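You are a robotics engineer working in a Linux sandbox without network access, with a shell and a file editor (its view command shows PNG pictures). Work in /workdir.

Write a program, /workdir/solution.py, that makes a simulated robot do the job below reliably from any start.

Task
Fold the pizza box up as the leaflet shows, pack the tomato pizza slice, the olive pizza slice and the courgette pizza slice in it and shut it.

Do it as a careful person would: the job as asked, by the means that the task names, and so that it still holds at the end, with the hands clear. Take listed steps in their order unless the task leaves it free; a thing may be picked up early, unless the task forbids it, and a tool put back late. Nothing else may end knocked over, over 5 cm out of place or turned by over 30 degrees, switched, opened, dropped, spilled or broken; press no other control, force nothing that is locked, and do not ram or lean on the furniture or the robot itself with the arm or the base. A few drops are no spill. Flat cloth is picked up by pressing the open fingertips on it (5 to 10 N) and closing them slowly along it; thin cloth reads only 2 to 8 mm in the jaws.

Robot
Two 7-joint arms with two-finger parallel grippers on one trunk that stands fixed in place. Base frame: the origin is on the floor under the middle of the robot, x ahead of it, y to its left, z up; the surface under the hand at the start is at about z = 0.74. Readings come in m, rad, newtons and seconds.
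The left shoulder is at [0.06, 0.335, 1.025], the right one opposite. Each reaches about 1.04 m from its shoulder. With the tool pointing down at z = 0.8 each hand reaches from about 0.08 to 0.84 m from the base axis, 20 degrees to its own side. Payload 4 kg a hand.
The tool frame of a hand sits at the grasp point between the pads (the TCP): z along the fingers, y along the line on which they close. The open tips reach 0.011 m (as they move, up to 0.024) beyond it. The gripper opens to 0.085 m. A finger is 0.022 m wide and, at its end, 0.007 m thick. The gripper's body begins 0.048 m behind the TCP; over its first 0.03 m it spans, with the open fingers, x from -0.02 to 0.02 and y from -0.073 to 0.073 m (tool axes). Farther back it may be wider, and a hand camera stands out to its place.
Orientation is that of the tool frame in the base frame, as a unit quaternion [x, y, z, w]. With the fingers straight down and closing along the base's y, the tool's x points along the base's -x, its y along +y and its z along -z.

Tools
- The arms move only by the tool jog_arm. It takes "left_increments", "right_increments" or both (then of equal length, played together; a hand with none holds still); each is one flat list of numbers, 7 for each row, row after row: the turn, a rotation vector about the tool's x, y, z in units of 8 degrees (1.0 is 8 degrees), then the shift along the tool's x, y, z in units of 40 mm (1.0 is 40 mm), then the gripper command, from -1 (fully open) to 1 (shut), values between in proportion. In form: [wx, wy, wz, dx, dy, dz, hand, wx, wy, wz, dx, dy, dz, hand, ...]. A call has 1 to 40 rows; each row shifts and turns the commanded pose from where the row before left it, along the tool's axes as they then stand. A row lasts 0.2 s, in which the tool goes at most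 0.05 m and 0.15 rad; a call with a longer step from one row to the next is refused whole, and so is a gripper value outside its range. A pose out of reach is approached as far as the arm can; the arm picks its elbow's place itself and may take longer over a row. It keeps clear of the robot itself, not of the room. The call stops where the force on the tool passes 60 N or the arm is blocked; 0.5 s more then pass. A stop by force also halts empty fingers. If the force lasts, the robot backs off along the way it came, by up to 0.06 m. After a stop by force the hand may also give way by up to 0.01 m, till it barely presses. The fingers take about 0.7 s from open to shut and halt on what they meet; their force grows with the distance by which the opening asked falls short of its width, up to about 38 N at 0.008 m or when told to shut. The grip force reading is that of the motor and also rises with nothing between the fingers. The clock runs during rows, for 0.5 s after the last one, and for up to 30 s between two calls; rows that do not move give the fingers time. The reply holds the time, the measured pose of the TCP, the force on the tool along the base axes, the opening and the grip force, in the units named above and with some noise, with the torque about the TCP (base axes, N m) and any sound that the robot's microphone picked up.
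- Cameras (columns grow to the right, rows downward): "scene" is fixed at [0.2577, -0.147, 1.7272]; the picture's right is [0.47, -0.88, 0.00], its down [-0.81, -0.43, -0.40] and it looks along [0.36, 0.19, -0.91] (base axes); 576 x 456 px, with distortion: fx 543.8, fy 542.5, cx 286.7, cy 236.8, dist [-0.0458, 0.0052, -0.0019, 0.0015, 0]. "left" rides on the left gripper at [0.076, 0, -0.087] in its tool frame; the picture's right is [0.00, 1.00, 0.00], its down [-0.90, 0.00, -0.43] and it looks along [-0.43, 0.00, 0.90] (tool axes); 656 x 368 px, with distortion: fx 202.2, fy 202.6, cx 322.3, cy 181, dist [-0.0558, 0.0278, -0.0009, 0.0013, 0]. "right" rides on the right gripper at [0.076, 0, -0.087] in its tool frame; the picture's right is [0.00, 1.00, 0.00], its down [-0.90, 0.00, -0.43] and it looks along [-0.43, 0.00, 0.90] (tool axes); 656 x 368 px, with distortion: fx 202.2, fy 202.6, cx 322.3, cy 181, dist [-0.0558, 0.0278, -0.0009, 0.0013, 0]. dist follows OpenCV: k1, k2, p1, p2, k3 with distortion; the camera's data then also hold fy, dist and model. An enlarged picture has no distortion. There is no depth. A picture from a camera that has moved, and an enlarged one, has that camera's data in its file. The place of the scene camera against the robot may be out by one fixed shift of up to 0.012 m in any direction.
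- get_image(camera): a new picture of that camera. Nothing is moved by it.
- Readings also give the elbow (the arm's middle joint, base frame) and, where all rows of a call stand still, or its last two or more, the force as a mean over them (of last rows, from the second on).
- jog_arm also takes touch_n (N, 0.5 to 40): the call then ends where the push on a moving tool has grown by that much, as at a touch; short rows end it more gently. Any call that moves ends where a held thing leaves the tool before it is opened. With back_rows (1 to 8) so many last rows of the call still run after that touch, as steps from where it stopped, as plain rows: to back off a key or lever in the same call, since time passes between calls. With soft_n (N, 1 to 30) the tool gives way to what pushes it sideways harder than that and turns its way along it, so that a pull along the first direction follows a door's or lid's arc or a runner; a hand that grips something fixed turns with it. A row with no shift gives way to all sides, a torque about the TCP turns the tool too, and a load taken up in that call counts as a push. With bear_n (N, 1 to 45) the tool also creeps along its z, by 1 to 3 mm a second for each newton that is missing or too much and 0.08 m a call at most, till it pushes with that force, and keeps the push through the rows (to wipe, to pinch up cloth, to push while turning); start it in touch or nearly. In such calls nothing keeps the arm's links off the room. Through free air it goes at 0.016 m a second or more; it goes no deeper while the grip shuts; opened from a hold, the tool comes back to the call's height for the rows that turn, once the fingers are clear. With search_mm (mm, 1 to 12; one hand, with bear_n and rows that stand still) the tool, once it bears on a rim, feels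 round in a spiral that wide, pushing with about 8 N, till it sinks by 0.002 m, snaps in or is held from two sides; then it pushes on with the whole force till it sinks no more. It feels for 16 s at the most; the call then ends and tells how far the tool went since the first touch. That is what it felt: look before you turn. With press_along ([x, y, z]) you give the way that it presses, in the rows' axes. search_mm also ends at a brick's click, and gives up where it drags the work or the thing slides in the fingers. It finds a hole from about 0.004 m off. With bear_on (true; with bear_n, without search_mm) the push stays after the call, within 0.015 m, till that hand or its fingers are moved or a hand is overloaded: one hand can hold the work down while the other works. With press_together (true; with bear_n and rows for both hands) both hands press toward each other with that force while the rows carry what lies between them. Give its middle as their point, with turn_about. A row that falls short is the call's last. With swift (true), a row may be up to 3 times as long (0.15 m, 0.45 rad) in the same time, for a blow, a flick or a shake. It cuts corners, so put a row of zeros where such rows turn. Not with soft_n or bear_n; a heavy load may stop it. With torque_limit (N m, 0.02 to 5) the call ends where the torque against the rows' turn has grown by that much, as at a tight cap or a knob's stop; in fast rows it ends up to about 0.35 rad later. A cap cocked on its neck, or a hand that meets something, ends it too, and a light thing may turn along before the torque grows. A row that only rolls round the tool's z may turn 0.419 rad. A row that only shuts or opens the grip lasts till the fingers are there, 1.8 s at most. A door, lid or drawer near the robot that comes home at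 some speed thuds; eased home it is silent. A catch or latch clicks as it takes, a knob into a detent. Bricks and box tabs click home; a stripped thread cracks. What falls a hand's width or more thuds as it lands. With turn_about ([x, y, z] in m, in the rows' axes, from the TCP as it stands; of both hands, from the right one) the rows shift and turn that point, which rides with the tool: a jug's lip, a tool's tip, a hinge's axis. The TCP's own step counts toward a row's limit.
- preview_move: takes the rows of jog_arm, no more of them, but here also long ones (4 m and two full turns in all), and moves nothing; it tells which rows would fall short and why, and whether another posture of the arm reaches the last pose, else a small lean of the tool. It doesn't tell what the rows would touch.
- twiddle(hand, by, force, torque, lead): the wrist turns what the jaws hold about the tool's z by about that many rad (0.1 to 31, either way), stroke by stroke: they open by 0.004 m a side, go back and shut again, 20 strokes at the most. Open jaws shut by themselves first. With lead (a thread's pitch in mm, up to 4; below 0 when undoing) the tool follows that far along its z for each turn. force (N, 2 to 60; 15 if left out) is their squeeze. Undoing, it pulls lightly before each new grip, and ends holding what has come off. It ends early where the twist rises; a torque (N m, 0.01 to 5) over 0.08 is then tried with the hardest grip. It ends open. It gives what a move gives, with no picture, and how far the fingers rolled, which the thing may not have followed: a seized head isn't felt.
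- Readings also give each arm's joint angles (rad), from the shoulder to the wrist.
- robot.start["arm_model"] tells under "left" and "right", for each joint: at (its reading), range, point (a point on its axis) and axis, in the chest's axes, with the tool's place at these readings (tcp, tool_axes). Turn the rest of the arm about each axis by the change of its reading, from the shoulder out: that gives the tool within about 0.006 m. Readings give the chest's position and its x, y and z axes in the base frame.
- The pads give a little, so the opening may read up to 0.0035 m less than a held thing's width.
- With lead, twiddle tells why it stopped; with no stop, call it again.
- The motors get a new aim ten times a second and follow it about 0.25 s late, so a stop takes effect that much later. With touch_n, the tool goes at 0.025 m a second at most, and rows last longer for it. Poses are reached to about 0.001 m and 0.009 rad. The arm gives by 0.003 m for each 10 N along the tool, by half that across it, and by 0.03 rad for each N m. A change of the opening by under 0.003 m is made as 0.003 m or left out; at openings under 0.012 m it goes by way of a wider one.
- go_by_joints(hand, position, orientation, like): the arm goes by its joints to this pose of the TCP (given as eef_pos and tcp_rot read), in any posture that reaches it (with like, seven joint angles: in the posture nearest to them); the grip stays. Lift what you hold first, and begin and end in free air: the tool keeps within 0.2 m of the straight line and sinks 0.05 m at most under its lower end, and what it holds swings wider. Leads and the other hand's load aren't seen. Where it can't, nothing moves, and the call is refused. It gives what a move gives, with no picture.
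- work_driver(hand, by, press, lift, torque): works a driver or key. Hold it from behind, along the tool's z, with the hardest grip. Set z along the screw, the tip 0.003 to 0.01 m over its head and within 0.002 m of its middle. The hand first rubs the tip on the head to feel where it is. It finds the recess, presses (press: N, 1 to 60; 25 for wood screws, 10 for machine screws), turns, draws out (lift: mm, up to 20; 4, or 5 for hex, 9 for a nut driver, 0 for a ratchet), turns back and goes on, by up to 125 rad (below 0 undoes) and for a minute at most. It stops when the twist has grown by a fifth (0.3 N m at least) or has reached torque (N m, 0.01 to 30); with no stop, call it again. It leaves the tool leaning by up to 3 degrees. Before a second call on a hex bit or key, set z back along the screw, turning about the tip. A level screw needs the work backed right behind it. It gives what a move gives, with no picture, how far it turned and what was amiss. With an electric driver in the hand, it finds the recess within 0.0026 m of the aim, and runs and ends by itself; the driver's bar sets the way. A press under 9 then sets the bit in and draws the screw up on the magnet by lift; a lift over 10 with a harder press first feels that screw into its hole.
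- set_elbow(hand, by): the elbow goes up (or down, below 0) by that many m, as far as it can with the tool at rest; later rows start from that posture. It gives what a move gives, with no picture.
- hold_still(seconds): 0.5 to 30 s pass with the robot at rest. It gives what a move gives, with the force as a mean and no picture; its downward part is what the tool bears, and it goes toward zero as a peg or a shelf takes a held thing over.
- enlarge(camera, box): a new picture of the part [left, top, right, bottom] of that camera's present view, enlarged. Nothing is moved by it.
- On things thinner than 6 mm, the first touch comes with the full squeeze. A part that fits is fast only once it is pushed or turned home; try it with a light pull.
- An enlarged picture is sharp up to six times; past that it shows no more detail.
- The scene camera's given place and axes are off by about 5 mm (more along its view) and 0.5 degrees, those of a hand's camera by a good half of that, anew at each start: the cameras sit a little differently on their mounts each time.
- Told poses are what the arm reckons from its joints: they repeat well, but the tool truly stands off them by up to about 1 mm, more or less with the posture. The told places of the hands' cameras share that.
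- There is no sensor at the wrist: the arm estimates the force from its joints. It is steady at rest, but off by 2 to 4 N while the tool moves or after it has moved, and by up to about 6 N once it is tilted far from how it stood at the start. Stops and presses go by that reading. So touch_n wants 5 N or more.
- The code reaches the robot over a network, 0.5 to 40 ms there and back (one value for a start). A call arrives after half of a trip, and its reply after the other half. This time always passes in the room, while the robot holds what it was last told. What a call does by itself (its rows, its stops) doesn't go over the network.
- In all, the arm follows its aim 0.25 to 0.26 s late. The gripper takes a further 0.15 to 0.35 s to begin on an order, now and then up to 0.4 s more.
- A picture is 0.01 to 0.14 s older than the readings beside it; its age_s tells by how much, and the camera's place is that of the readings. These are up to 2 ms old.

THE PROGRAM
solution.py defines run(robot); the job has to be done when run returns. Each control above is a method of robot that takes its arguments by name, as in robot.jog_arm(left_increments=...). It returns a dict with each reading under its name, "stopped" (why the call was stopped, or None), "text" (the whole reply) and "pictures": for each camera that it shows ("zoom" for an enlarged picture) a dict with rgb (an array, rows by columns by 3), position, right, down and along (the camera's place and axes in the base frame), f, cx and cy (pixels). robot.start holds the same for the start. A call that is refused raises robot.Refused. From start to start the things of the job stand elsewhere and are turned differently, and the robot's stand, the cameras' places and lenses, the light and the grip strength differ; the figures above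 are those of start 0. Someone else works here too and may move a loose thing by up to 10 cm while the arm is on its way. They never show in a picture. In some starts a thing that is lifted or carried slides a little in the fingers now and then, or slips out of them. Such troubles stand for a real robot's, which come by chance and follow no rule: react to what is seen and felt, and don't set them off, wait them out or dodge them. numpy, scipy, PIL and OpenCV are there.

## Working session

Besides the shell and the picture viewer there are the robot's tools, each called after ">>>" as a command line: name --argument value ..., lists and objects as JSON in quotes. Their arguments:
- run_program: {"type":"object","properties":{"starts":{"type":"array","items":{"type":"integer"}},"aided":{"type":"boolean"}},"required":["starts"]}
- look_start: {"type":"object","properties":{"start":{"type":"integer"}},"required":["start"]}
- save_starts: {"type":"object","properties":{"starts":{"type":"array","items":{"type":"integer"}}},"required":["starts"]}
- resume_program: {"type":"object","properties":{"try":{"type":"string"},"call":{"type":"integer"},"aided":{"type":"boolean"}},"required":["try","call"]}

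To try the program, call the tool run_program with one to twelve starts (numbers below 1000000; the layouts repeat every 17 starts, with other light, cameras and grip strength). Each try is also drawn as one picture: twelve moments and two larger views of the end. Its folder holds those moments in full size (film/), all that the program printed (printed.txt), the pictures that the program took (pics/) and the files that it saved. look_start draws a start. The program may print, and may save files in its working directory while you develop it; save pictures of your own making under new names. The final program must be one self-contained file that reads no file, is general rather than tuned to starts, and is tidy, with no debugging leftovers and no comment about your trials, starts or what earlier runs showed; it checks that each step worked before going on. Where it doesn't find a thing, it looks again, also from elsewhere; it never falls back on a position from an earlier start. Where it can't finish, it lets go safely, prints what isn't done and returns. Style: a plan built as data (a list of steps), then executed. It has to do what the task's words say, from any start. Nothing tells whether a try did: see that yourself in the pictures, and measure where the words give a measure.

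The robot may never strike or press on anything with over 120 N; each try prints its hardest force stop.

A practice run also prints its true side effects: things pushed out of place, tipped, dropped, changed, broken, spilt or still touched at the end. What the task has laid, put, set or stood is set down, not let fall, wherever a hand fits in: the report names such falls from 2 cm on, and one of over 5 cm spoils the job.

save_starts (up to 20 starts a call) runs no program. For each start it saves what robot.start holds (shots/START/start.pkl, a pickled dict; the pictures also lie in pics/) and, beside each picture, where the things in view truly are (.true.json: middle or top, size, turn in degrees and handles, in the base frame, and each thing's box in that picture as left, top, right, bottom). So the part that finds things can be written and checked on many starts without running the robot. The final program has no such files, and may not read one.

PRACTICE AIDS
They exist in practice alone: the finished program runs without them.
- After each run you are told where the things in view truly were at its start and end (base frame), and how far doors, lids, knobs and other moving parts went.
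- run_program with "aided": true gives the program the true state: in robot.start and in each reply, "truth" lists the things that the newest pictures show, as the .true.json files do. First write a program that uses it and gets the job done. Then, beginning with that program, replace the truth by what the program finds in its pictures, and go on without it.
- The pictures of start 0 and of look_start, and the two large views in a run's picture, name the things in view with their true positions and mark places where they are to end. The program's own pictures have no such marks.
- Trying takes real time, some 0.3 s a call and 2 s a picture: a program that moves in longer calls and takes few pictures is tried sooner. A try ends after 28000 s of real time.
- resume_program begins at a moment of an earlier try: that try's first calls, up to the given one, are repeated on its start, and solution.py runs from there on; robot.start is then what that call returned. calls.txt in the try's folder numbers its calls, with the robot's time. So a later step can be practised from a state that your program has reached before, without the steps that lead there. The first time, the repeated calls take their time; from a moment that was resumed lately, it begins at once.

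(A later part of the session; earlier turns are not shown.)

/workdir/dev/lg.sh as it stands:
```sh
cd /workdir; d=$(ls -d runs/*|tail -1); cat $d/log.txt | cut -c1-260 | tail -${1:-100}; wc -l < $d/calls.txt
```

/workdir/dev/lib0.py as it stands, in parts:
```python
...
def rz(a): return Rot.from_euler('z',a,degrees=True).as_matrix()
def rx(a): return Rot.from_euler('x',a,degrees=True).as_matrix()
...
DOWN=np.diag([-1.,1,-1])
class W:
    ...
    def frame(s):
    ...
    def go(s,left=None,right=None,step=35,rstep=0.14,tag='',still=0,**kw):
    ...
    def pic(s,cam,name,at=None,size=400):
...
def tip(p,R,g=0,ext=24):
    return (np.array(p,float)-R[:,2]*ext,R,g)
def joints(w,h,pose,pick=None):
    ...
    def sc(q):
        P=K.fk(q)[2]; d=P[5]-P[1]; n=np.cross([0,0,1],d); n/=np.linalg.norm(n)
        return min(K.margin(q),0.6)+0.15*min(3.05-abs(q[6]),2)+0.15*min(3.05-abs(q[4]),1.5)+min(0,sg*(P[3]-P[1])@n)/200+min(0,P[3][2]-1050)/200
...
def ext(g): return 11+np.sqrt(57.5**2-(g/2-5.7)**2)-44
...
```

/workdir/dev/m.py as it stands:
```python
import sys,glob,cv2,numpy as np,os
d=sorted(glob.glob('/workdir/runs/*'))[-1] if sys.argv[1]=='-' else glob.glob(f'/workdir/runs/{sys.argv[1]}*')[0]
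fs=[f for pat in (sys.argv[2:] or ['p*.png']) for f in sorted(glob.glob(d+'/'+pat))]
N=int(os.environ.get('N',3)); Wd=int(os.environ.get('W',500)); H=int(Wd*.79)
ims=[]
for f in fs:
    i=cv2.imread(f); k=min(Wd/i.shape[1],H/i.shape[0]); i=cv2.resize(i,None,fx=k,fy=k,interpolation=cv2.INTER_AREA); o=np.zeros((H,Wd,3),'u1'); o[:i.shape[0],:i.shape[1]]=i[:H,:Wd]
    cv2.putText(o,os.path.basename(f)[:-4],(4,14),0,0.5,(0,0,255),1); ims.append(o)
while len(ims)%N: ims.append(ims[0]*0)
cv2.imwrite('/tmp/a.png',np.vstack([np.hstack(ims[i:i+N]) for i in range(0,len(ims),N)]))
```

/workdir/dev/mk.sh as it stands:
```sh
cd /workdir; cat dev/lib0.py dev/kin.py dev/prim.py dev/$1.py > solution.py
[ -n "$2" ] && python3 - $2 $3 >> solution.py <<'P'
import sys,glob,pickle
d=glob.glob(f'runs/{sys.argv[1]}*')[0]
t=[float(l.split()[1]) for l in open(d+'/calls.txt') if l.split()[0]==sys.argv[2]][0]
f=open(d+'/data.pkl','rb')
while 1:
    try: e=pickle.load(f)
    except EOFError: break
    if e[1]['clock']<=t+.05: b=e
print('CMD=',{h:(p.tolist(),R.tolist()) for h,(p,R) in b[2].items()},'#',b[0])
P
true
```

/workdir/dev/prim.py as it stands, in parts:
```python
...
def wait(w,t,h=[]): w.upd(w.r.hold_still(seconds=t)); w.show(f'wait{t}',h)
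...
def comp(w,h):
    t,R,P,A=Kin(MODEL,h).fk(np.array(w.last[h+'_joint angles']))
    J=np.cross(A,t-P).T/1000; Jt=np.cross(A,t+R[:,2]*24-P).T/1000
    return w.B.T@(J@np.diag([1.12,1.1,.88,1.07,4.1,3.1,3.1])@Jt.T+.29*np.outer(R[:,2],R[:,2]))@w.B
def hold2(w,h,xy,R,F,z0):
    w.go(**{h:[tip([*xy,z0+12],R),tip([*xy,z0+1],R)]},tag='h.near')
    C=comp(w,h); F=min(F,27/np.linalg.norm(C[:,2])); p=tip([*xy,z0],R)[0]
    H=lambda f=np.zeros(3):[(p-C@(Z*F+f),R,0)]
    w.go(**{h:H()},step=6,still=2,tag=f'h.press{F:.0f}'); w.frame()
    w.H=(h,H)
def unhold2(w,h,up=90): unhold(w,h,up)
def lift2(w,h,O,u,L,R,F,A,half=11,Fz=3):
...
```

```bash
cd /workdir; sh dev/lg.sh 70; N=3 W=500 python3 dev/m.py -
```

```text
558 grip r: e-0.1,0.1,-0.0 F-0.5,2.2,0.2 o38.9/1.6  | bw=45.2 fw=89.5 lbe=86.5 llw=95.2 ls=89.7 l=21.7 lf=99.7 rbe=88.4 rlw=93.2 rs=89.8 box=594,210,9.0,0
560 lift r: e-0.5,0.1,-0.5 F0.6,1.2,-1.3 o38.9/1.4  | wt=93.2
{'name': 'tomato pizza slice', 'centre': [0.524, -0.095, 0.861], 'size': [0.1, 0.042, 0.02], 'yaw': -154.0, 'tilt': 0, 'foot_top_z': [0.851, 0.871]}
564  r: e-7.8,-11.8,0.3 r2.6 F0.6,2.7,1.1 o38.9/1.4  | iw=86.0
566 set r: e-6.9,-10.8,-1.8 r2.6 F-0.7,-0.2,1.6 o38.9/1.0  STOP stopped in row 10 (right hand): the held thing left the tool; the commanded pose is now the measured one | 
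568 open r: e-1.9,-1.0,-0.1 F2.1,1.7,1.7 o46.4/0.1  | 
569  r: e-1.8,-0.9,-108.5 F2.1,1.7,1.6 o46.4/0.1  | 
RESET right
572  r: e0.3,-0.1,1.1 F0.9,2.0,-0.4 o60.3/0.2  | bw=42.4 lbe=86.2 l=20.3 lf=99.6 rbe=88.0 wt=93.1 box=596,157,-7.0,0
574  r: e0.0,-0.2,1.0 F-0.4,3.6,0.3 o60.3/0.0  | 
576  r: e-0.1,-0.2,0.9 F-0.2,3.6,0.4 o47.6/0.0  | 
578 grip r: e-0.1,-0.2,1.4 F0.1,3.1,0.5 o36.8/2.8  | 
580 lift r: e0.3,0.0,0.6 F2.5,1.6,-1.0 o36.8/3.2  | 
{'name': 'olive pizza slice', 'centre': [0.555, -0.167, 0.861], 'size': [0.1, 0.042, 0.02], 'yaw': -160.0, 'tilt': 0, 'foot_top_z': [0.851, 0.871]}
584  r: e-0.4,-0.3,-0.8 F0.5,1.3,-0.5 o36.8/2.4  | iw=86.1
587 set r: e0.6,0.6,2.6 F1.0,3.4,5.1 o36.8/3.9  | bw=40.8 lbe=86.3 ls=90.0
589 open r: e0.7,0.6,2.6 F0.1,3.3,1.6 o46.1/0.0  | 
591  r: e-0.6,0.4,0.3 F0.2,1.2,0.8 o46.1/0.0  | 
592  r: e-0.8,0.2,-0.4 F-0.5,2.6,-1.0 o9.9/0.1  | 
595  r: e0.1,0.5,0.3 F-1.5,1.6,0.6 o9.9/0.1  | 
597 spread r: e-0.2,0.6,0.1 F0.6,1.6,0.1 o44.1/0.0  | ls=89.9 l=20.2
598  r: e-0.2,0.6,0.1 F0.1,1.6,0.0 o38.0/0.0  | 
599  r: e-0.3,0.8,0.3 F-0.2,1.1,1.0 o60.0/0.1  | box=595,157,-7.0,0
603  r: e1.1,0.7,1.9 F-1.2,0.8,-1.8 o60.0/0.0  | 
606  r: e1.8,0.1,2.1 F-1.4,1.3,-0.3 o60.0/0.1  | 
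608  r: e1.6,0.2,1.7 F-0.6,1.0,-0.2 o46.7/0.1  | 
610 grip r: e1.6,0.2,2.0 F-0.7,0.8,0.4 o39.7/1.9  | 
612 lift r: e0.7,0.4,2.1 F-0.2,1.4,0.4 o39.1/1.2  | 
{'name': 'courgette pizza slice', 'centre': [0.585, -0.239, 0.862], 'size': [0.1, 0.042, 0.02], 'yaw': -160.0, 'tilt': 0, 'foot_top_z': [0.852, 0.872]}
616  r: e-0.4,0.5,-0.3 F0.4,3.4,1.6 o39.1/1.3  | 
618 set r: e-0.2,0.8,10.3 F-0.2,2.0,1.1 o39.7/1.0  STOP stopped in row 8 (right hand): the held thing left the tool; the commanded pose is now the measured one | bw=40.7 lbe=86.4 ls=90.1
620 open r: e0.5,0.1,1.0 F1.0,1.0,-0.6 o46.4/0.0  | 
621  r: e0.4,-0.2,1.9 F1.5,0.8,0.6 o46.4/0.1  | 
[ 40.8 -60.4  13. ] -99.0
[-59.4  -0.7  37. ] -91.0
[ 1.6  1.2 35. ] -82.0
624  r: e0.0,0.7,0.0 F0.3,1.1,-0.6  | 
632 joints r: e0.1,0.3,0.1 F-0.3,2.1,0.8  | 
634 h.near r: e-0.1,-0.5,0.1 F-0.4,1.1,-0.5  | 
635 h.press15 r: e2.1,-0.5,3.7 F0.6,1.6,4.8  | bw=40.6 box=594,157,-7.0,0
639 b90 l: e-1.7,0.9,1.3 F-2.8,1.6,2.2  | bw=88.9 lbe=89.5 ls=89.5 l=36.5 rlw=93.1 box=596,130,-22.0,0
640 unhold r: e0.2,-0.2,0.0 F-1.7,2.2,0.1  | bw=88.6 l=34.8 lf=95.8 rbe=89.5 box=596,127,-23.0,0
642 out r: e0.6,-0.2,0.5 F-1.4,1.9,-1.9  | bw=88.9 l=33.8 lf=88.6 box=596,126,-23.0,0
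645 l(65, 80) l: e0.3,0.5,0.1 F0.7,1.4,1.7  | bw=90.3 lbe=89.8 l=35.2 rbe=89.8 box=612,90,-16.0,0
646 l(70, 85) l: e-0.2,0.4,0.5 F1.1,0.3,1.2  | bw=90.5 lbe=90.0 l=42.3 rbe=90.0 box=612,89,-15.0,0
647 l(75, 90) l: e0.6,0.1,1.0 F2.1,0.8,2.4  | l=50.4 box=611,88,-14.0,0
649 l(80, 95) l: e-0.1,0.3,0.9 F1.3,1.8,1.8  | l=60.0 box=610,87,-14.0,0
650 l(85, 100) l: e-0.3,-0.2,0.7 F1.5,0.8,2.0  | l=70.1 box=609,85,-13.0,0
651 l(90, 105) l: e0.1,4.1,7.0 F-2.9,5.3,13.9  | fw=89.4 lbe=90.1 l=73.3 rbe=90.1
652 d3 l: e0.1,4.0,9.9 F-5.0,5.4,19.4  | lf=88.4 box=610,85,-13.0,0
654 d7 l: e0.3,3.9,13.8 F-7.7,5.6,27.0  | l=73.4 lf=88.1
655 d12 l: e0.4,3.9,18.7 r0.8 F-11.0,5.7,35.8  | lf=87.6
662 wait7  | l=73.6 lf=84.6 box=610,84,-13.0,0
664 up l: e-0.5,-0.3,0.1 F0.2,0.8,0.6  | fw=89.5 lbe=90.0 l=69.8 lf=84.4 rbe=90.0 box=608,81,-13.0,0
668 up l: e-0.2,-0.2,1.0 F1.0,0.2,-0.9  | bw=65.5 lbe=88.0 l=51.8 rbe=88.4 box=609,81,-12.0,0
267
```

View /tmp/a.png

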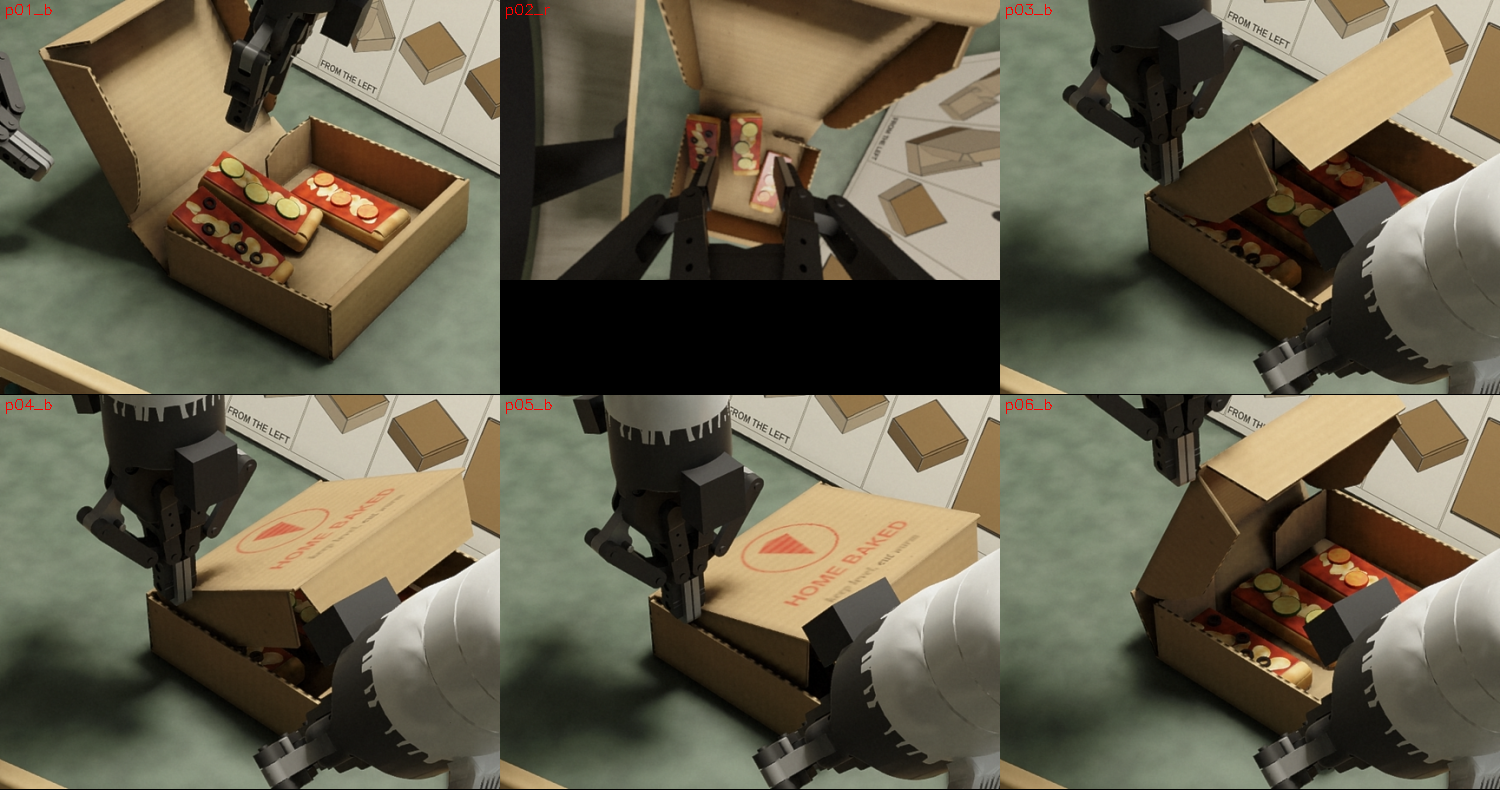

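```bash
cd /workdir/dev
cat > e25.py <<'E'
def run(robot):
    w=W(robot); w.frame()
    X=-72
    def K(y,z,t): R=rx(-t)@rz(-90)@DOWN; return tip(np.array([X,y,z])+11*R[:,0],R)
    def Q(b,l,r,d=0):
        s,c=sc(b); S,C=sc(b+l); return K(81.5+51.1*c+r*C+(1.5-d)*S,1.5+51.1*s+r*S-(1.5-d)*C,np.clip(120-b-l,0,55))
    RH=rx(35)@rz(90)@DOWN
    B=lambda y,z:(np.array([-20,y,z])-RH[:,2]*ext(85)+11*RH[:,0],RH,85)
    w.go(right=[B(-120,150),B(-100,25),B(-83,25)],step=20,tag='stop',still=2)
    X=-20
    w.go(left=[Q(45,20,55,-10),Q(45,20,55)],tag='x')
    w.go(left=[Q(b,l,55) for b,l in((55,25),(65,35),(75,42),(90,48))],step=12,tag='b90',still=2)
    def Q2(l,r,d=0,Q=Q): return Q(90,l,r,d)
    for L in (((55,65),(60,70),(65,80)),((70,85),),((75,90),),((80,95),),((85,100),),((88,105),),((90,105),)):
        w.go(left=[Q2(*l) for l in L],step=8,tag=f'l{L[-1]}',still=2)
        if L[-1][0] in(70,80): w.pic('scene','b',[0,0,50],350)
    Q_=Q; Q=lambda l,r,d=0:Q_(90,l,105,d)
    for d in (2,5): w.go(left=[Q(90,125,d)],step=4,tag=f'd{d}',still=2)
    w.pic('scene','b',[0,0,50],350)
    w.go(left=[Q(90,125,-5)],step=4,tag='up',still=2)
    w.go(left=[Q(90,125,-15)],step=4,tag='up',still=2)
    w.go(left=[Q(90,125,-40)],step=4,tag='up',still=2)
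    w.pic('scene','b',[0,0,50],350)
    w.go(left=[Q(90,125,5)],step=4,tag='down',still=2)
    wait(w,20)
    w.go(left=[Q(90,125,-5)],step=4,tag='up',still=2)
    w.go(left=[Q(90,125,-15)],step=4,tag='up',still=2)
    w.go(left=[Q(90,125,-120)],step=8,tag='up',still=2)
    w.pic('scene','b',[0,0,50],350)
    wait(w,20)
E
cd ..; sh dev/mk.sh e25 037 207
```

```text
(no output)
```

>>> resume_program --try "037_start11" --call 207 --aided true

```text
start 11: the program ran to its end; ended at 621 s after 27 calls; force stops 0; side effects: none; picture: runs/039_start11/film.png
truly, at the start (base frame, m): pizza box middle [0.589, 0.226, 0.741], turned 0.0 degrees; tomato pizza slice middle [0.524, -0.095, 0.762], turned -154.0 degrees; pizza box inside top [0.589, 0.227, 0.743], turned 0.0 degrees; olive pizza slice middle [0.555, -0.167, 0.762], turned -160.0 degrees; courgette pizza slice middle [0.585, -0.239, 0.762], turned -160.0 degrees; pizza board middle [0.555, -0.167, 0.746], turned -157.0 degrees; pizza box back wall middle [0.589, 0.333, 0.741], turned to -0.0 degrees (shut 90.0, open 0.0); pizza box left back ear middle [0.472, 0.332, 0.741], turned to 0.0 degrees (shut 90.0, open 0.0); pizza box left side middle [0.472, 0.225, 0.741], turned to 0.0 degrees (shut 90.0, open 0.0); pizza box lid middle [0.588, 0.435, 0.741], turned to 0.0 degrees (shut 90.0, open 0.0); pizza box left lid wing middle [0.482, 0.438, 0.741], turned to 0.0 degrees (shut 90.0, open 0.0); pizza box right back ear middle [0.706, 0.333, 0.741], turned to 0.0 degrees (shut 90.0, open 0.0); pizza box right side middle [0.706, 0.226, 0.741], turned to 0.0 degrees (shut 90.0, open 0.0); pizza box right lid wing middle [0.695, 0.439, 0.741], turned to 0.0 degrees (shut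 90.0, open 0.0); pizza box front wall middle [0.59, 0.118, 0.741], turned to -0.0 degrees (shut 90.0, open 0.0); pizza box left front ear middle [0.473, 0.118, 0.741], turned to -0.0 degrees (shut 90.0, open 0.0)
truly, at the end (base frame, m): pizza box middle [0.594, 0.211, 0.741], turned 9.0 degrees; tomato pizza slice middle [0.524, -0.095, 0.762], turned -154.0 degrees; pizza box inside top [0.593, 0.212, 0.743], turned 9.0 degrees; olive pizza slice middle [0.555, -0.167, 0.762], turned -160.0 degrees; courgette pizza slice middle [0.585, -0.239, 0.762], turned -160.0 degrees; pizza box front wall middle [0.606, 0.13, 0.767], turned to 89.5 degrees (shut 90.0, open 0.0); pizza box inner wall middle [0.605, 0.137, 0.767], turned to 86.0 degrees (shut 90.0, open 0.0); pizza box wall top middle [0.605, 0.133, 0.792], turned to 93.2 degrees (shut 90.0, open 0.0); pizza box left front ear middle [0.544, 0.124, 0.767], turned to 89.6 degrees (shut 90.0, open 0.0); pizza box lid flap middle [0.586, 0.258, 0.917], turned to 99.4 degrees (shut 90.0, open 0.0); pizza box left side middle [0.503, 0.197, 0.767], turned to 89.7 degrees (shut 90.0, open 0.0); pizza box lid middle [0.58, 0.3, 0.854], turned to 56.7 degrees (shut 90.0, open 0.0); pizza box left lid wing middle [0.499, 0.268, 0.851], turned to 94.7 degrees (shut 90.0, open 0.0); pizza box right side middle [0.684, 0.224, 0.767], turned to 89.8 degrees (shut 90.0, open 0.0); pizza box right lid wing middle [0.668, 0.293, 0.851], turned to 93.1 degrees (shut 90.0, open 0.0); pizza box left back ear middle [0.519, 0.28, 0.767], turned to 87.0 degrees (shut 90.0, open 0.0)
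truly, parts that move: pizza box back wall turns from 90 (shut) to 0 (open) degrees: -0 at the start, -0 to 90.5 on the way, 86.8 at the end; pizza box left back ear turns from 90 (shut) to 0 (open) degrees: 0 at the start, 0 to 90 on the way, 87 at the end; pizza box left side turns from 90 (shut) to 0 (open) degrees: 0 at the start, 0 to 89.8 on the way, 89.7 at the end; pizza box lid turns from 90 (shut) to 0 (open) degrees: 0 at the start, 0 to 94.3 on the way, 56.7 at the end; pizza box left lid wing turns from 90 (shut) to 0 (open) degrees: 0 at the start, 0 to 95.3 on the way, 94.7 at the end; pizza box right back ear turns from 90 (shut) to 0 (open) degrees: 0 at the start, 0 to 90.1 on the way, 90.1 at the end; pizza box right side turns from 90 (shut) to 0 (open) degrees: 0 at the start, 0 to 89.8 on the way, 89.8 at the end; pizza box right lid wing turns from 90 (shut) to 0 (open) degrees: 0 at the start, 0 to 93.3 on the way, 93.1 at the end
```

```bash
cd /workdir; sh dev/lg.sh 70; N=3 W=500 python3 dev/m.py -
```

```text
549 stop r: e-0.7,0.5,-0.8 F0.1,2.7,-0.5  | bw=44.8 fw=89.5 iw=86.0 lbe=86.4 llw=95.2 ls=89.7 l=21.4 lf=99.7 rlw=93.2 rs=89.8 wt=93.2 box=593,212,9.0,0
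550 x l: e1.0,0.3,0.7 F1.8,1.9,0.4  | rbe=88.3
553 b90 l: e1.0,0.7,0.6 F1.5,1.3,0.3  | bw=90.5 lbe=90.0 l=45.4 rbe=90.1 box=594,210,9.0,1
555 l(65, 80) l: e0.5,0.4,1.1 F-0.1,0.9,0.7  | l=63.2 box=594,210,9.0,0
556 l(70, 85) l: e0.8,0.3,0.8 F1.1,1.3,0.6  | l=68.4
558 l(75, 90) l: e0.3,0.4,1.2 F1.2,1.2,1.0  | lfe=89.6 l=73.3 lf=99.6
559 l(80, 95) l: e1.5,0.2,1.4 F0.8,0.3,0.7  | l=78.3
560 l(85, 100) l: e0.4,0.6,1.0 F0.8,-1.1,0.5  | l=83.7 lf=99.5
562 l(88, 105) l: e0.9,0.2,1.1 F0.2,-0.5,1.0  | l=86.9
563 l(90, 105) l: e0.8,0.2,1.0 F0.5,-0.4,1.5  | l=88.6
564 d2 l: e0.9,-0.2,0.7 F-0.3,-1.4,2.0  | l=90.1 lf=99.4
565 d5 l: e0.9,0.1,0.9 F1.1,-0.9,0.7  | bw=90.4 l=92.1
566 up l: e0.5,0.4,1.1 F1.6,-0.3,-0.4  | bw=90.0 lbe=89.6 l=86.4
568 up l: e1.2,0.6,0.7 F0.4,0.8,-0.4  | bw=88.8 lbe=89.5 l=82.5
570 up l: e1.3,0.6,1.0 F0.7,0.2,0.7  | bw=85.4 lbe=89.3 l=73.7
574 down l: e0.8,0.1,1.6 F0.8,-1.6,0.6  | bw=87.7 lbe=89.5 llw=94.7 l=94.3 rlw=93.1 box=594,211,9.0,0
594 wait20  | 
596 up l: e0.6,0.9,1.4 F1.4,-1.2,0.2  | bw=87.3 lbe=89.4 l=89.0
597 up l: e0.6,0.4,1.3 F1.1,-1.1,-0.1  | bw=86.8 l=84.3
601 up l: e0.6,0.1,0.9 F1.4,1.1,-0.4  | lbe=87.0 l=56.7
621 wait20  | 
234
```

View /tmp/a.png

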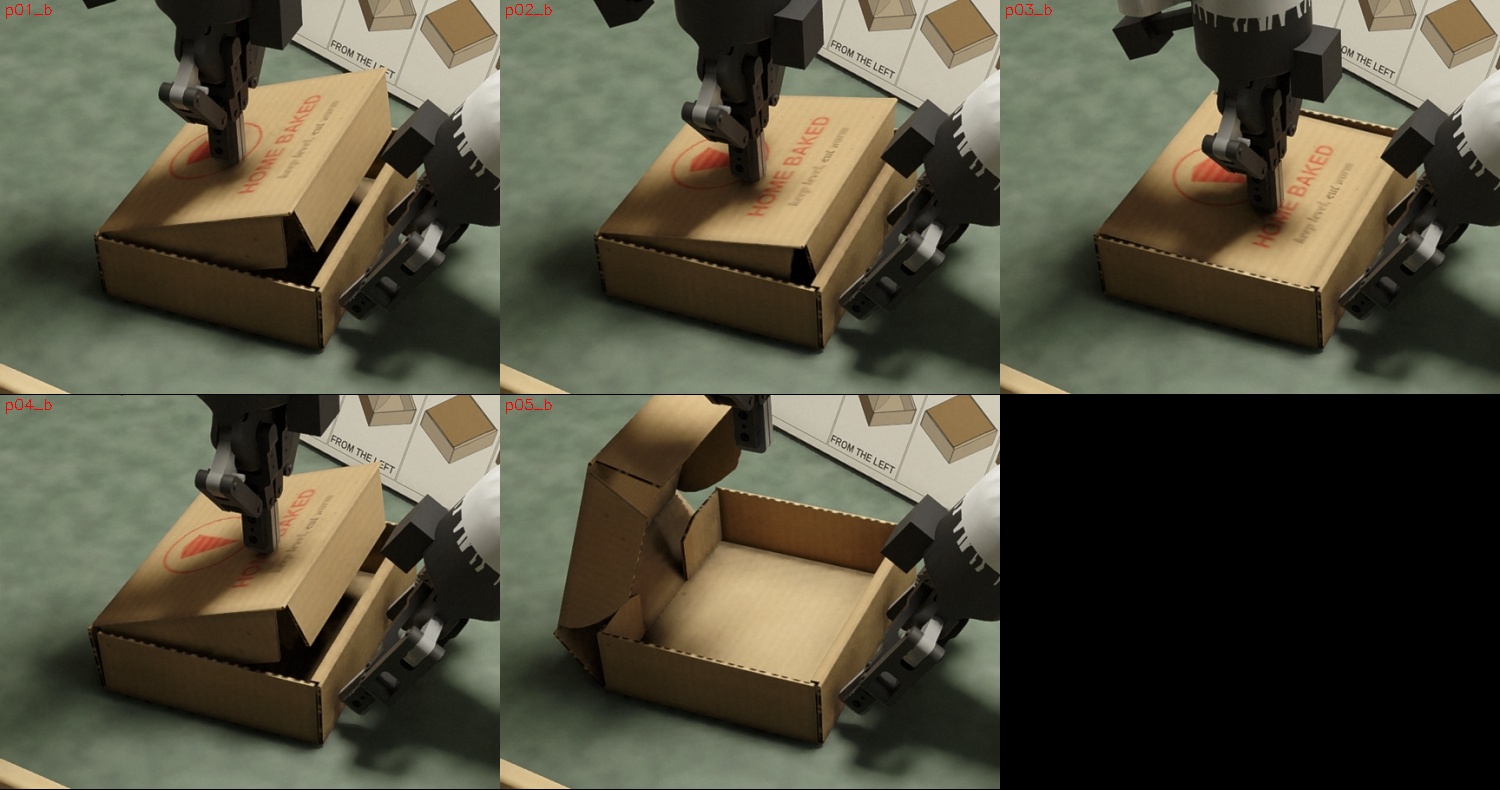

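```bash
cd /workdir
python3 - <<'P'
import pickle,cv2,numpy as np
from scipy.spatial.transform import Rotation as Rot
out=[]
for f,h in (('runs/039_start11/p03_b.pkl','left'),('runs/039_start11/p01_b.pkl','right'),('runs/038_start11/p03_b.pkl','left')):
    p,last,T=pickle.load(open(f,'rb'))
    im=cv2.resize(cv2.cvtColor(p['rgb'],cv2.COLOR_RGB2BGR),None,fx=1.3,fy=1.3)
    im=np.clip(255*(im/255.)**0.6,0,255).astype('u1')
    t=np.array(last[h+'_eef_pos']);R=Rot.from_quat(last[h+'_tcp_rot']).as_matrix()
    def pr(v):
        D=t+R@np.array(v)/1000-p['position'];z=D@p['along']
        return tuple(int(1.3*x) for x in(p['f']*(D@p['right'])/z+p['cx'],p['f']*(D@p['down'])/z+p['cy']))
    for z in (24,-48,-87,-120,-150):
        cv2.line(im,pr((-80,0,z)),pr((80,0,z)),(0,255,0),1)
        for x in (-80,-40,0,40,80): cv2.circle(im,pr((x,0,z)),2,(0,0,255),-1)
        cv2.putText(im,str(z),pr((85,0,z)),0,.4,(0,255,255))
    out.append(im)
cv2.imwrite('/tmp/a.png',np.hstack(out[:2]))
P
```

```text
(no output)
```

View /tmp/a.png

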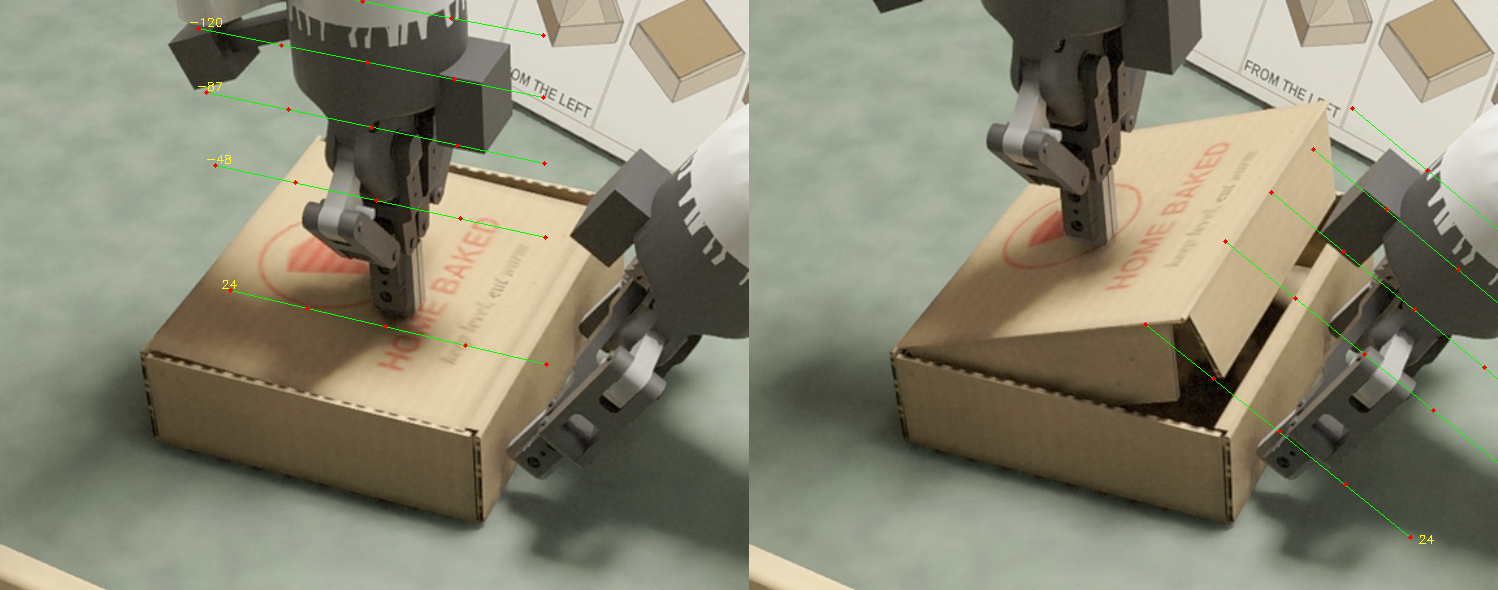

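```bash
cd /workdir
grep -n " 46[0-9]\.\| 47[0-9]\." runs/037_start11/calls.txt
cd dev; cat > e26.py <<'E'
def run(robot):
    w=W(robot); w.frame()
    p,RH=w.cmd['right']; p=w.B.T@(p-w.C); RH=w.B.T@RH; C=comp(w,'right')
    R=w.B.T@w.cmd['left'][1]
    O=np.array([-10,285.5,0]);u=np.array([0,1,0]);L=44
    T=lambda a,z:tip(O+u*(a+11)+Z*z,R)
    def Q(o,r=L-11): s,c=sc(o); return T(r*c+1.5*s,1.5+r*s-1.5*c)
    w.go(left=[Q(a) for a in (80,92,104,112)],step=12,tag='over',still=2)
    w.go(left=[Q(a) for a in (100,88,76,64,52)]+[T(50,20),T(50,100)],step=12,tag='back',still=2)
    unhold2(w,'right',150)
    RH=rx(38)@rz(90)@DOWN; X=-72
    w.go(right=[tip([-20,-30,200],w.B.T@w.cmd['right'][1])]); joints(w,'right',tip([-91.5,-30,130],RH))
    hold2(w,'right',(-91.5,-25),RH,22,60)
    lift2(w,'left',[X,132.6,0],[0,1,0],154.5,R,8,list(range(1,8))+list(range(8,51,2)),Fz=1)
    def K(y,z,t): R=rx(-t)@rz(-90)@DOWN; return tip(np.array([X,y,z])+11*R[:,0],R)
    def Q(b,l,r,d=0,t0=15):
        s,c=sc(b); S,C=sc(b+l); return K(81.5+51.1*c+r*C+(1.5-d)*S,1.5+51.1*s+r*S-(1.5-d)*C,np.clip(120-b-l,t0,55))
    w.go(left=[K(305,36,0),K(305,36,55)],tag='tilt')
    w.go(left=[K(262,36,55)]+[Q(0,l,135) for l in(20,30,40,50,60)],step=15,tag='l60',still=2)
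    w.go(left=[Q(0,60,55)],step=15,tag='r55',still=2)
    w.go(left=[Q(b,np.interp(b,[0,20],[60,48]),55) for b in (5,10,15,20,30,40,50,60,70,80,90)],step=12,tag=f'b90',still=2)
    wait(w,7)
    w.go(left=[Q(b,l,55) for b,l in((80,40),(70,30),(55,25),(45,20))],step=12,tag='rel',still=2)
    unhold2(w,'right',100)
    RH=rx(35)@rz(90)@DOWN
    B=lambda y,z,g=85:(np.array([0,y,z])-RH[:,2]*ext(g)+11*RH[:,0],RH,g)
    w.go(right=[B(-130,150),B(-100,25),B(-83,25)],step=20,tag='stop',still=2)
    X=0
    w.go(left=[Q(45,20,55,-10),Q(45,20,55)],tag='x')
    w.go(left=[Q(b,l,55) for b,l in((55,25),(65,35),(75,42),(90,48))],step=12,tag='b90',still=2)
    w.go(left=[Q(90,l,55) for l in(55,62,68)],step=12,tag='l68',still=2)
    w.pic('scene','b',[0,0,50],350)
    def Fp(l,f,s,t=15):
        R=rx(t)@rz(90)@DOWN; S,C=sc(90+l); a,b=sc(90+l+f)
        return tip(np.array([0,81.5+152.9*C+s*b+1.5*a,52.6+152.9*S+s*a-1.5*b])+11*R[:,0],R)
    w.go(right=[B(-150,30),B(-150,30,0),B(-160,125,0),Fp(66,25,36,30)],step=20,tag='flap0',still=2)
    for F in ((40,50,60),(70,80),(90,102)):
        w.go(right=[Fp(66,f,31,np.interp(f,[40,100],[30,15])) for f in F],step=6,tag=f'f{F[-1]}',still=2)
    w.pic('scene','b',[0,0,50],350)
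    w.go(right=[Fp(l,102,30) for l in(68,70,72,74,76)],left=[Q(90,l+2,55) for l in(68,70,72,74,76)],step=12,tag='l76',still=2)
    w.pic('scene','b',[0,0,50],350)
    p=Fp(76,102,30)
    w.go(right=[(p[0]+[0,-25,3],p[1])],step=5,tag='away',still=2)
    for l in (82,86,90,94,98): w.go(left=[Q(90,l,55)],step=3,tag=f'l{l}',still=2)
    w.pic('scene','b',[0,0,50],350)
    wait(w,7)
    for d in(0,-5,-15,-60): w.go(left=[Q(90,90,55,d)],step=4,tag=f'up{d}',still=2)
    w.pic('scene','b',[0,0,50],350)
    wait(w,30); wait(w,30)
    w.pic('scene','b',[0,0,50],350)
E
```

```text
178:178 461.4 s jog_arm
179:179 464.1 s jog_arm
180:180 466.6 s jog_arm
181:181 469.3 s jog_arm
182:182 476.8 s hold_still
183:183 479.9 s jog_arm
```

```bash
cd /workdir; sh dev/mk.sh e26 037 180; tail -1 solution.py | rev | cut -c1-20 | rev
```

```text
bash: rev: command not found
bash: rev: command not found
```

>>> resume_program --try "037_start11" --call 180 --aided true

```text
start 11: the program ran to its end; ended at 637 s after 49 calls; force stops 0; side effects: none; picture: runs/040_start11/film.png
truly, at the start (base frame, m): pizza box middle [0.589, 0.226, 0.741], turned 0.0 degrees; tomato pizza slice middle [0.524, -0.095, 0.762], turned -154.0 degrees; pizza box inside top [0.589, 0.227, 0.743], turned 0.0 degrees; olive pizza slice middle [0.555, -0.167, 0.762], turned -160.0 degrees; courgette pizza slice middle [0.585, -0.239, 0.762], turned -160.0 degrees; pizza board middle [0.555, -0.167, 0.746], turned -157.0 degrees; pizza box back wall middle [0.589, 0.333, 0.741], turned to -0.0 degrees (shut 90.0, open 0.0); pizza box left back ear middle [0.472, 0.332, 0.741], turned to 0.0 degrees (shut 90.0, open 0.0); pizza box left side middle [0.472, 0.225, 0.741],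 turned to 0.0 degrees (shut 90.0, open 0.0); pizza box lid middle [0.588, 0.435, 0.741], turned to 0.0 degrees (shut 90.0, open 0.0); pizza box left lid wing middle [0.482, 0.438, 0.741], turned to 0.0 degrees (shut 90.0, open 0.0); pizza box right back ear middle [0.706, 0.333, 0.741], turned to 0.0 degrees (shut 90.0, open 0.0); pizza box right side middle [0.706, 0.226, 0.741], turned to 0.0 degrees (shut 90.0, open 0.0); pizza box right lid wing middle [0.695, 0.439, 0.741], turned to 0.0 degrees (shut 90.0, open 0.0); pizza box front wall middle [0.59, 0.118, 0.741], turned to -0.0 degrees (shut 90.0, open 0.0); pizza box left front ear middle [0.473, 0.118, 0.741], turned to -0.0 degrees (shut 90.0, open 0.0)
truly, at the end (base frame, m): pizza box middle [0.593, 0.213, 0.742], turned 9.0 degrees; tomato pizza slice middle [0.524, -0.095, 0.762], turned -154.0 degrees; pizza box inside top [0.593, 0.215, 0.743], turned 9.0 degrees; olive pizza slice middle [0.555, -0.167, 0.762], turned -160.0 degrees; courgette pizza slice middle [0.585, -0.239, 0.762], turned -160.0 degrees; pizza box wall top middle [0.605, 0.135, 0.792], turned to 93.2 degrees (shut 90.0, open 0.0); pizza box front wall middle [0.605, 0.132, 0.767], turned to 89.5 degrees (shut 90.0, open 0.0); pizza box inner wall middle [0.604, 0.139, 0.767], turned to 86.0 degrees (shut 90.0, open 0.0); pizza box left front ear middle [0.543, 0.126, 0.767], turned to 89.6 degrees (shut 90.0, open 0.0); pizza box right back ear middle [0.643, 0.301, 0.767], turned to 88.2 degrees (shut 90.0, open 0.0); pizza box left back ear middle [0.518, 0.283, 0.767], turned to 84.6 degrees (shut 90.0, open 0.0); pizza box right side middle [0.683, 0.227, 0.767], turned to 89.8 degrees (shut 90.0, open 0.0); pizza box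 back wall middle [0.576, 0.319, 0.742], turned to 0.0 degrees (shut 90.0, open 0.0); pizza box left side middle [0.502, 0.199, 0.767], turned to 89.6 degrees (shut 90.0, open 0.0); pizza box lid middle [0.561, 0.42, 0.742], turned to -0.0 degrees (shut 90.0, open 0.0); pizza box right lid wing middle [0.645, 0.436, 0.761], turned to 93.3 degrees (shut 90.0, open 0.0)
truly, parts that move: pizza box back wall turns from 90 (shut) to 0 (open) degrees: -0 at the start, -0.1 to 0.1 on the way, 0 at the end; pizza box left back ear turns from 90 (shut) to 0 (open) degrees: 0 at the start, 0 to 84.6 on the way, 84.6 at the end; pizza box left side turns from 90 (shut) to 0 (open) degrees: 0 at the start, 0 to 89.8 on the way, 89.6 at the end; pizza box lid turns from 90 (shut) to 0 (open) degrees: 0 at the start, -0.1 to 0 on the way, -0 at the end; pizza box left lid wing turns from 90 (shut) to 0 (open) degrees: 0 at the start, 0 to 95.3 on the way, 93.7 at the end; pizza box right back ear turns from 90 (shut) to 0 (open) degrees: 0 at the start, 0 to 88.3 on the way, 88.2 at the end; pizza box right side turns from 90 (shut) to 0 (open) degrees: 0 at the start, 0 to 89.8 on the way, 89.8 at the end; pizza box right lid wing turns from 90 (shut) to 0 (open) degrees: 0 at the start, 0 to 93.3 on the way, 93.3 at the end
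```

```bash
cd /workdir; sh dev/lg.sh 70; N=3 W=500 python3 dev/m.py -
```

```text
468 over l: e0.5,2.2,0.9 F-0.3,3.1,-0.5  | iw=85.9 lbe=84.6 llw=95.3 ls=89.8 lf=105.7 rbe=88.3 rlw=93.3 rs=89.8 wt=93.3 box=594,210,9.0,0
472 back l: e0.4,-0.0,-0.2 F1.0,-0.3,-1.0  | lf=52.8
475 unhold r: e-0.4,0.8,-1.1 F0.7,1.2,-1.5  | 
477  r: e-0.1,1.2,-0.6 F-0.4,2.2,-1.0  | fw=89.5
486 joints r: e0.2,0.1,0.6 F0.9,2.9,1.0  | 
487 h.near r: e-0.1,-0.5,-0.2 F-0.5,1.5,0.9  | 
488 h.press22 r: e3.7,2.0,16.3 r1.5 F-0.3,1.1,20.5  | 
490 p.above l: e0.7,0.5,0.2 F0.9,-0.2,1.1  | ls=89.6 lf=9.6
491 p.down l: e0.2,0.8,4.4 F-0.4,0.5,9.5  | lf=0
493 p.in l: e2.6,4.8,5.0 r0.7 F0.8,5.2,10.1 r: e4.2,0.5,16.0 r1.5 F-0.1,-0.2,20.2  | 
496 p.lift l: e0.7,0.4,0.1 F0.2,-0.8,-1.7 r: e4.2,0.7,16.0 r1.5 F-0.1,-0.2,20.6  | lf=18.3 wt=93.2
500 p.lift l: e0.7,0.4,-0.2 F1.2,0.5,-0.2 r: e3.9,1.2,16.1 r1.5 F-0.2,-0.1,20.5  | 
506 p.rel l: e1.5,1.2,0.1 F-0.2,0.3,0.9 r: e3.5,2.3,16.3 r1.5 F-0.1,0.7,20.4  | lf=1.3
508 tilt l: e1.4,1.1,0.0 F1.1,0.3,-0.1  | lf=18.0
512 l60 l: e1.1,1.0,0.1 F0.7,0.7,-1.1  | iw=86.0
514 r55 l: e1.9,0.7,2.6 F2.3,1.4,5.7  | llw=95.0
519 b90 l: e0.6,0.9,0.8 F0.4,0.1,-0.8  | llw=93.7
527 wait7  | 
530 rel l: e0.9,1.1,1.1 F1.6,0.1,-0.1  | 
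532 unhold r: e-1.1,1.0,-0.5 F0.2,2.5,-0.8  | 
536 stop r: e-1.2,1.0,-0.8 F1.0,2.4,1.1  | rbe=88.2 box=593,213,9.0,0
538 x l: e1.1,0.6,0.2 F1.0,0.5,-0.5  | 
541 b90 l: e1.1,1.0,0.5 F0.2,0.7,-0.3  | 
543 l68 l: e1.3,0.5,0.2 F0.2,0.1,0.3  | 
546 flap0 r: e-0.6,1.3,-0.4 F-0.1,2.7,0.2  | lfe=89.6
548 f60 r: e0.0,1.0,0.2 F-1.0,2.2,0.6  | 
549 f80 r: e-0.5,0.9,-0.1 F0.2,3.9,0.6  | 
551 f102 r: e-0.4,0.7,-0.5 F0.0,2.2,0.4  | 
553 l76 l: e1.1,0.4,0.6 F1.2,-0.5,-0.1 r: e0.1,1.5,-0.2 F-0.4,3.8,0.1  | 
555 away r: e-0.6,1.4,-0.3 F1.7,2.7,1.4  | 
556 l82 l: e1.0,1.2,0.8 F0.6,-0.8,-0.1  | 
558 l86 l: e0.8,0.2,1.0 F-0.6,0.2,0.2  | 
559 l90 l: e1.0,0.4,0.6 F0.9,0.8,0.3  | 
560 l94 l: e1.0,0.4,0.8 F0.8,-0.3,0.5  | 
561 l98 l: e1.4,0.0,0.8 F1.3,1.0,0.4  | 
569 wait7  | 
570 up0 l: e1.5,0.5,1.0 F1.1,0.8,0.4  | 
572 up-5 l: e0.7,0.3,1.0 F0.6,-0.9,0.7  | 
573 up-15 l: e1.2,0.4,0.6 F1.1,-0.6,-1.0  | 
576 up-60 l: e1.3,-0.0,0.2 F1.8,-0.4,-1.6  | 
607 wait30  | 
637 wait30  | 
229
```

View /tmp/a.png

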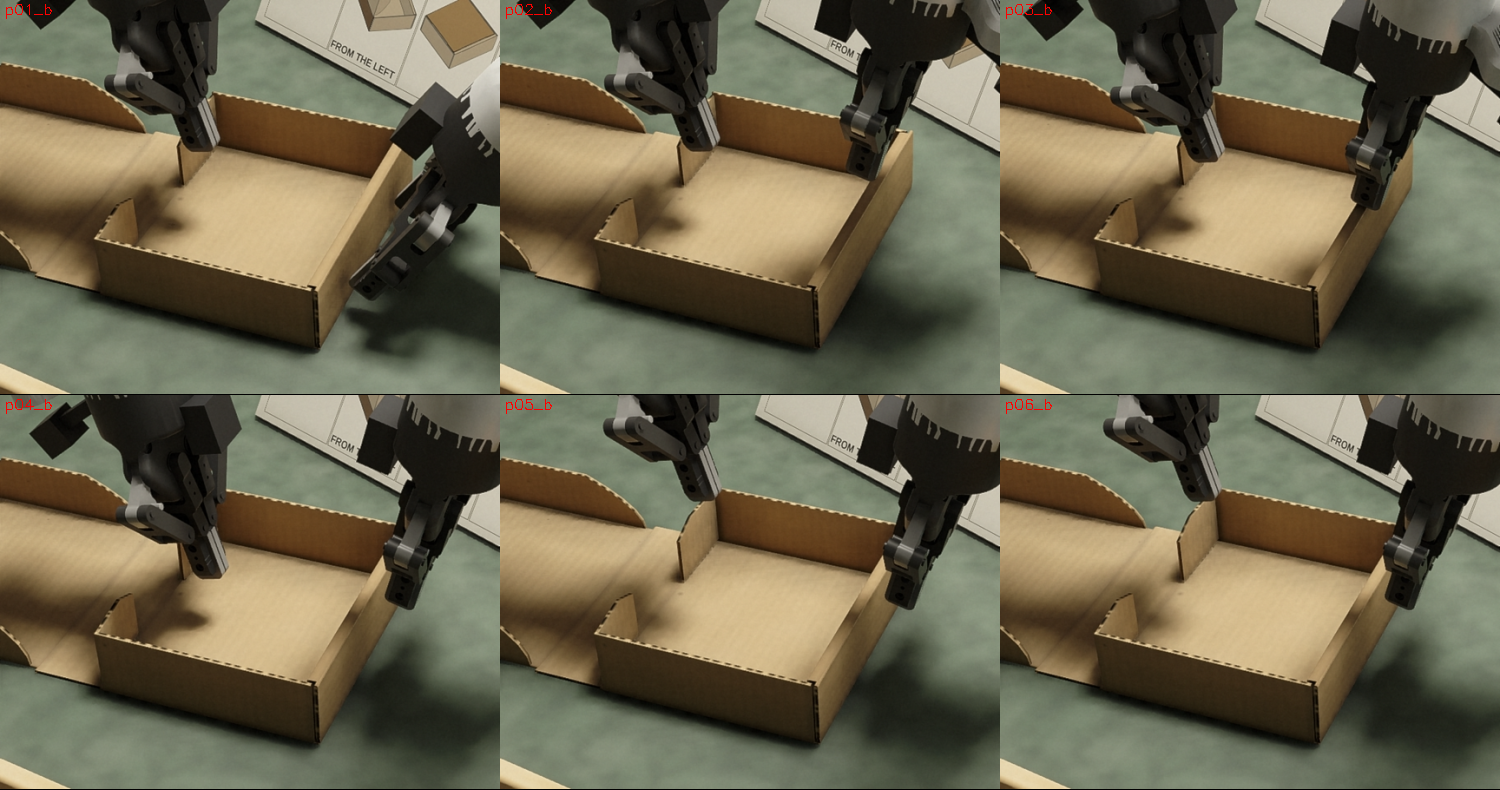

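```bash
cd /workdir; grep -n " 48[0-9]\." runs/040_start11/calls.txt
cd dev; python3 - <<'P'
s=open('e26.py').read()
a=s.index("    p,RH=w.cmd"); b=s.index("    def K(")
s=s[:a]+"    X=-55\n"+s[b:]
s=s.replace("""    w.go(left=[K(305,36,0),K(305,36,55)],tag='tilt')
""","""    w.go(left=[K(345,100,20),K(345,40,42),K(335,18,42),K(304,18,42)],step=15,tag='under',still=2)
    def A(l): s,c=sc(l); return K(132.6+168*c-19*s,1.5+168*s+19*c,np.interp(l,[0,10],[42,55]))
    for L in ((2,4,6,8,10),(15,20,25,30),(35,40,45,50,55)): w.go(left=[A(l) for l in L],step=15,tag=f'A{L[-1]}',still=2)
    w.go(left=[A(l) for l in (45,35,25)]+[K(330,80,55),K(325,36,55)],step=15,tag='rel',still=2)
    w.pic('scene','b',[0,150,50],450)
    assert w.T['pizza box lid']['now']>14
""")
s=s.replace("    wait(w,7)\n    w.go(left=[Q(b,l,55) for b,l in((80","    assert w.T['pizza box back wall']['now']>70\n    wait(w,7)\n    w.go(left=[Q(b,l,55) for b,l in((80")
open('e27.py','w').write(s)
P
cd ..; n=$(grep " 488\." runs/040_start11/calls.txt | head -1| cut -d' ' -f1); echo $n; sh dev/mk.sh e27 040 $n; tail -1 solution.py | grep -o '#.*'
```

```text
185:185 485.7 s go_by_joints
186:186 486.8 s jog_arm
187:187 488.5 s jog_arm
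187
# h.press22
```

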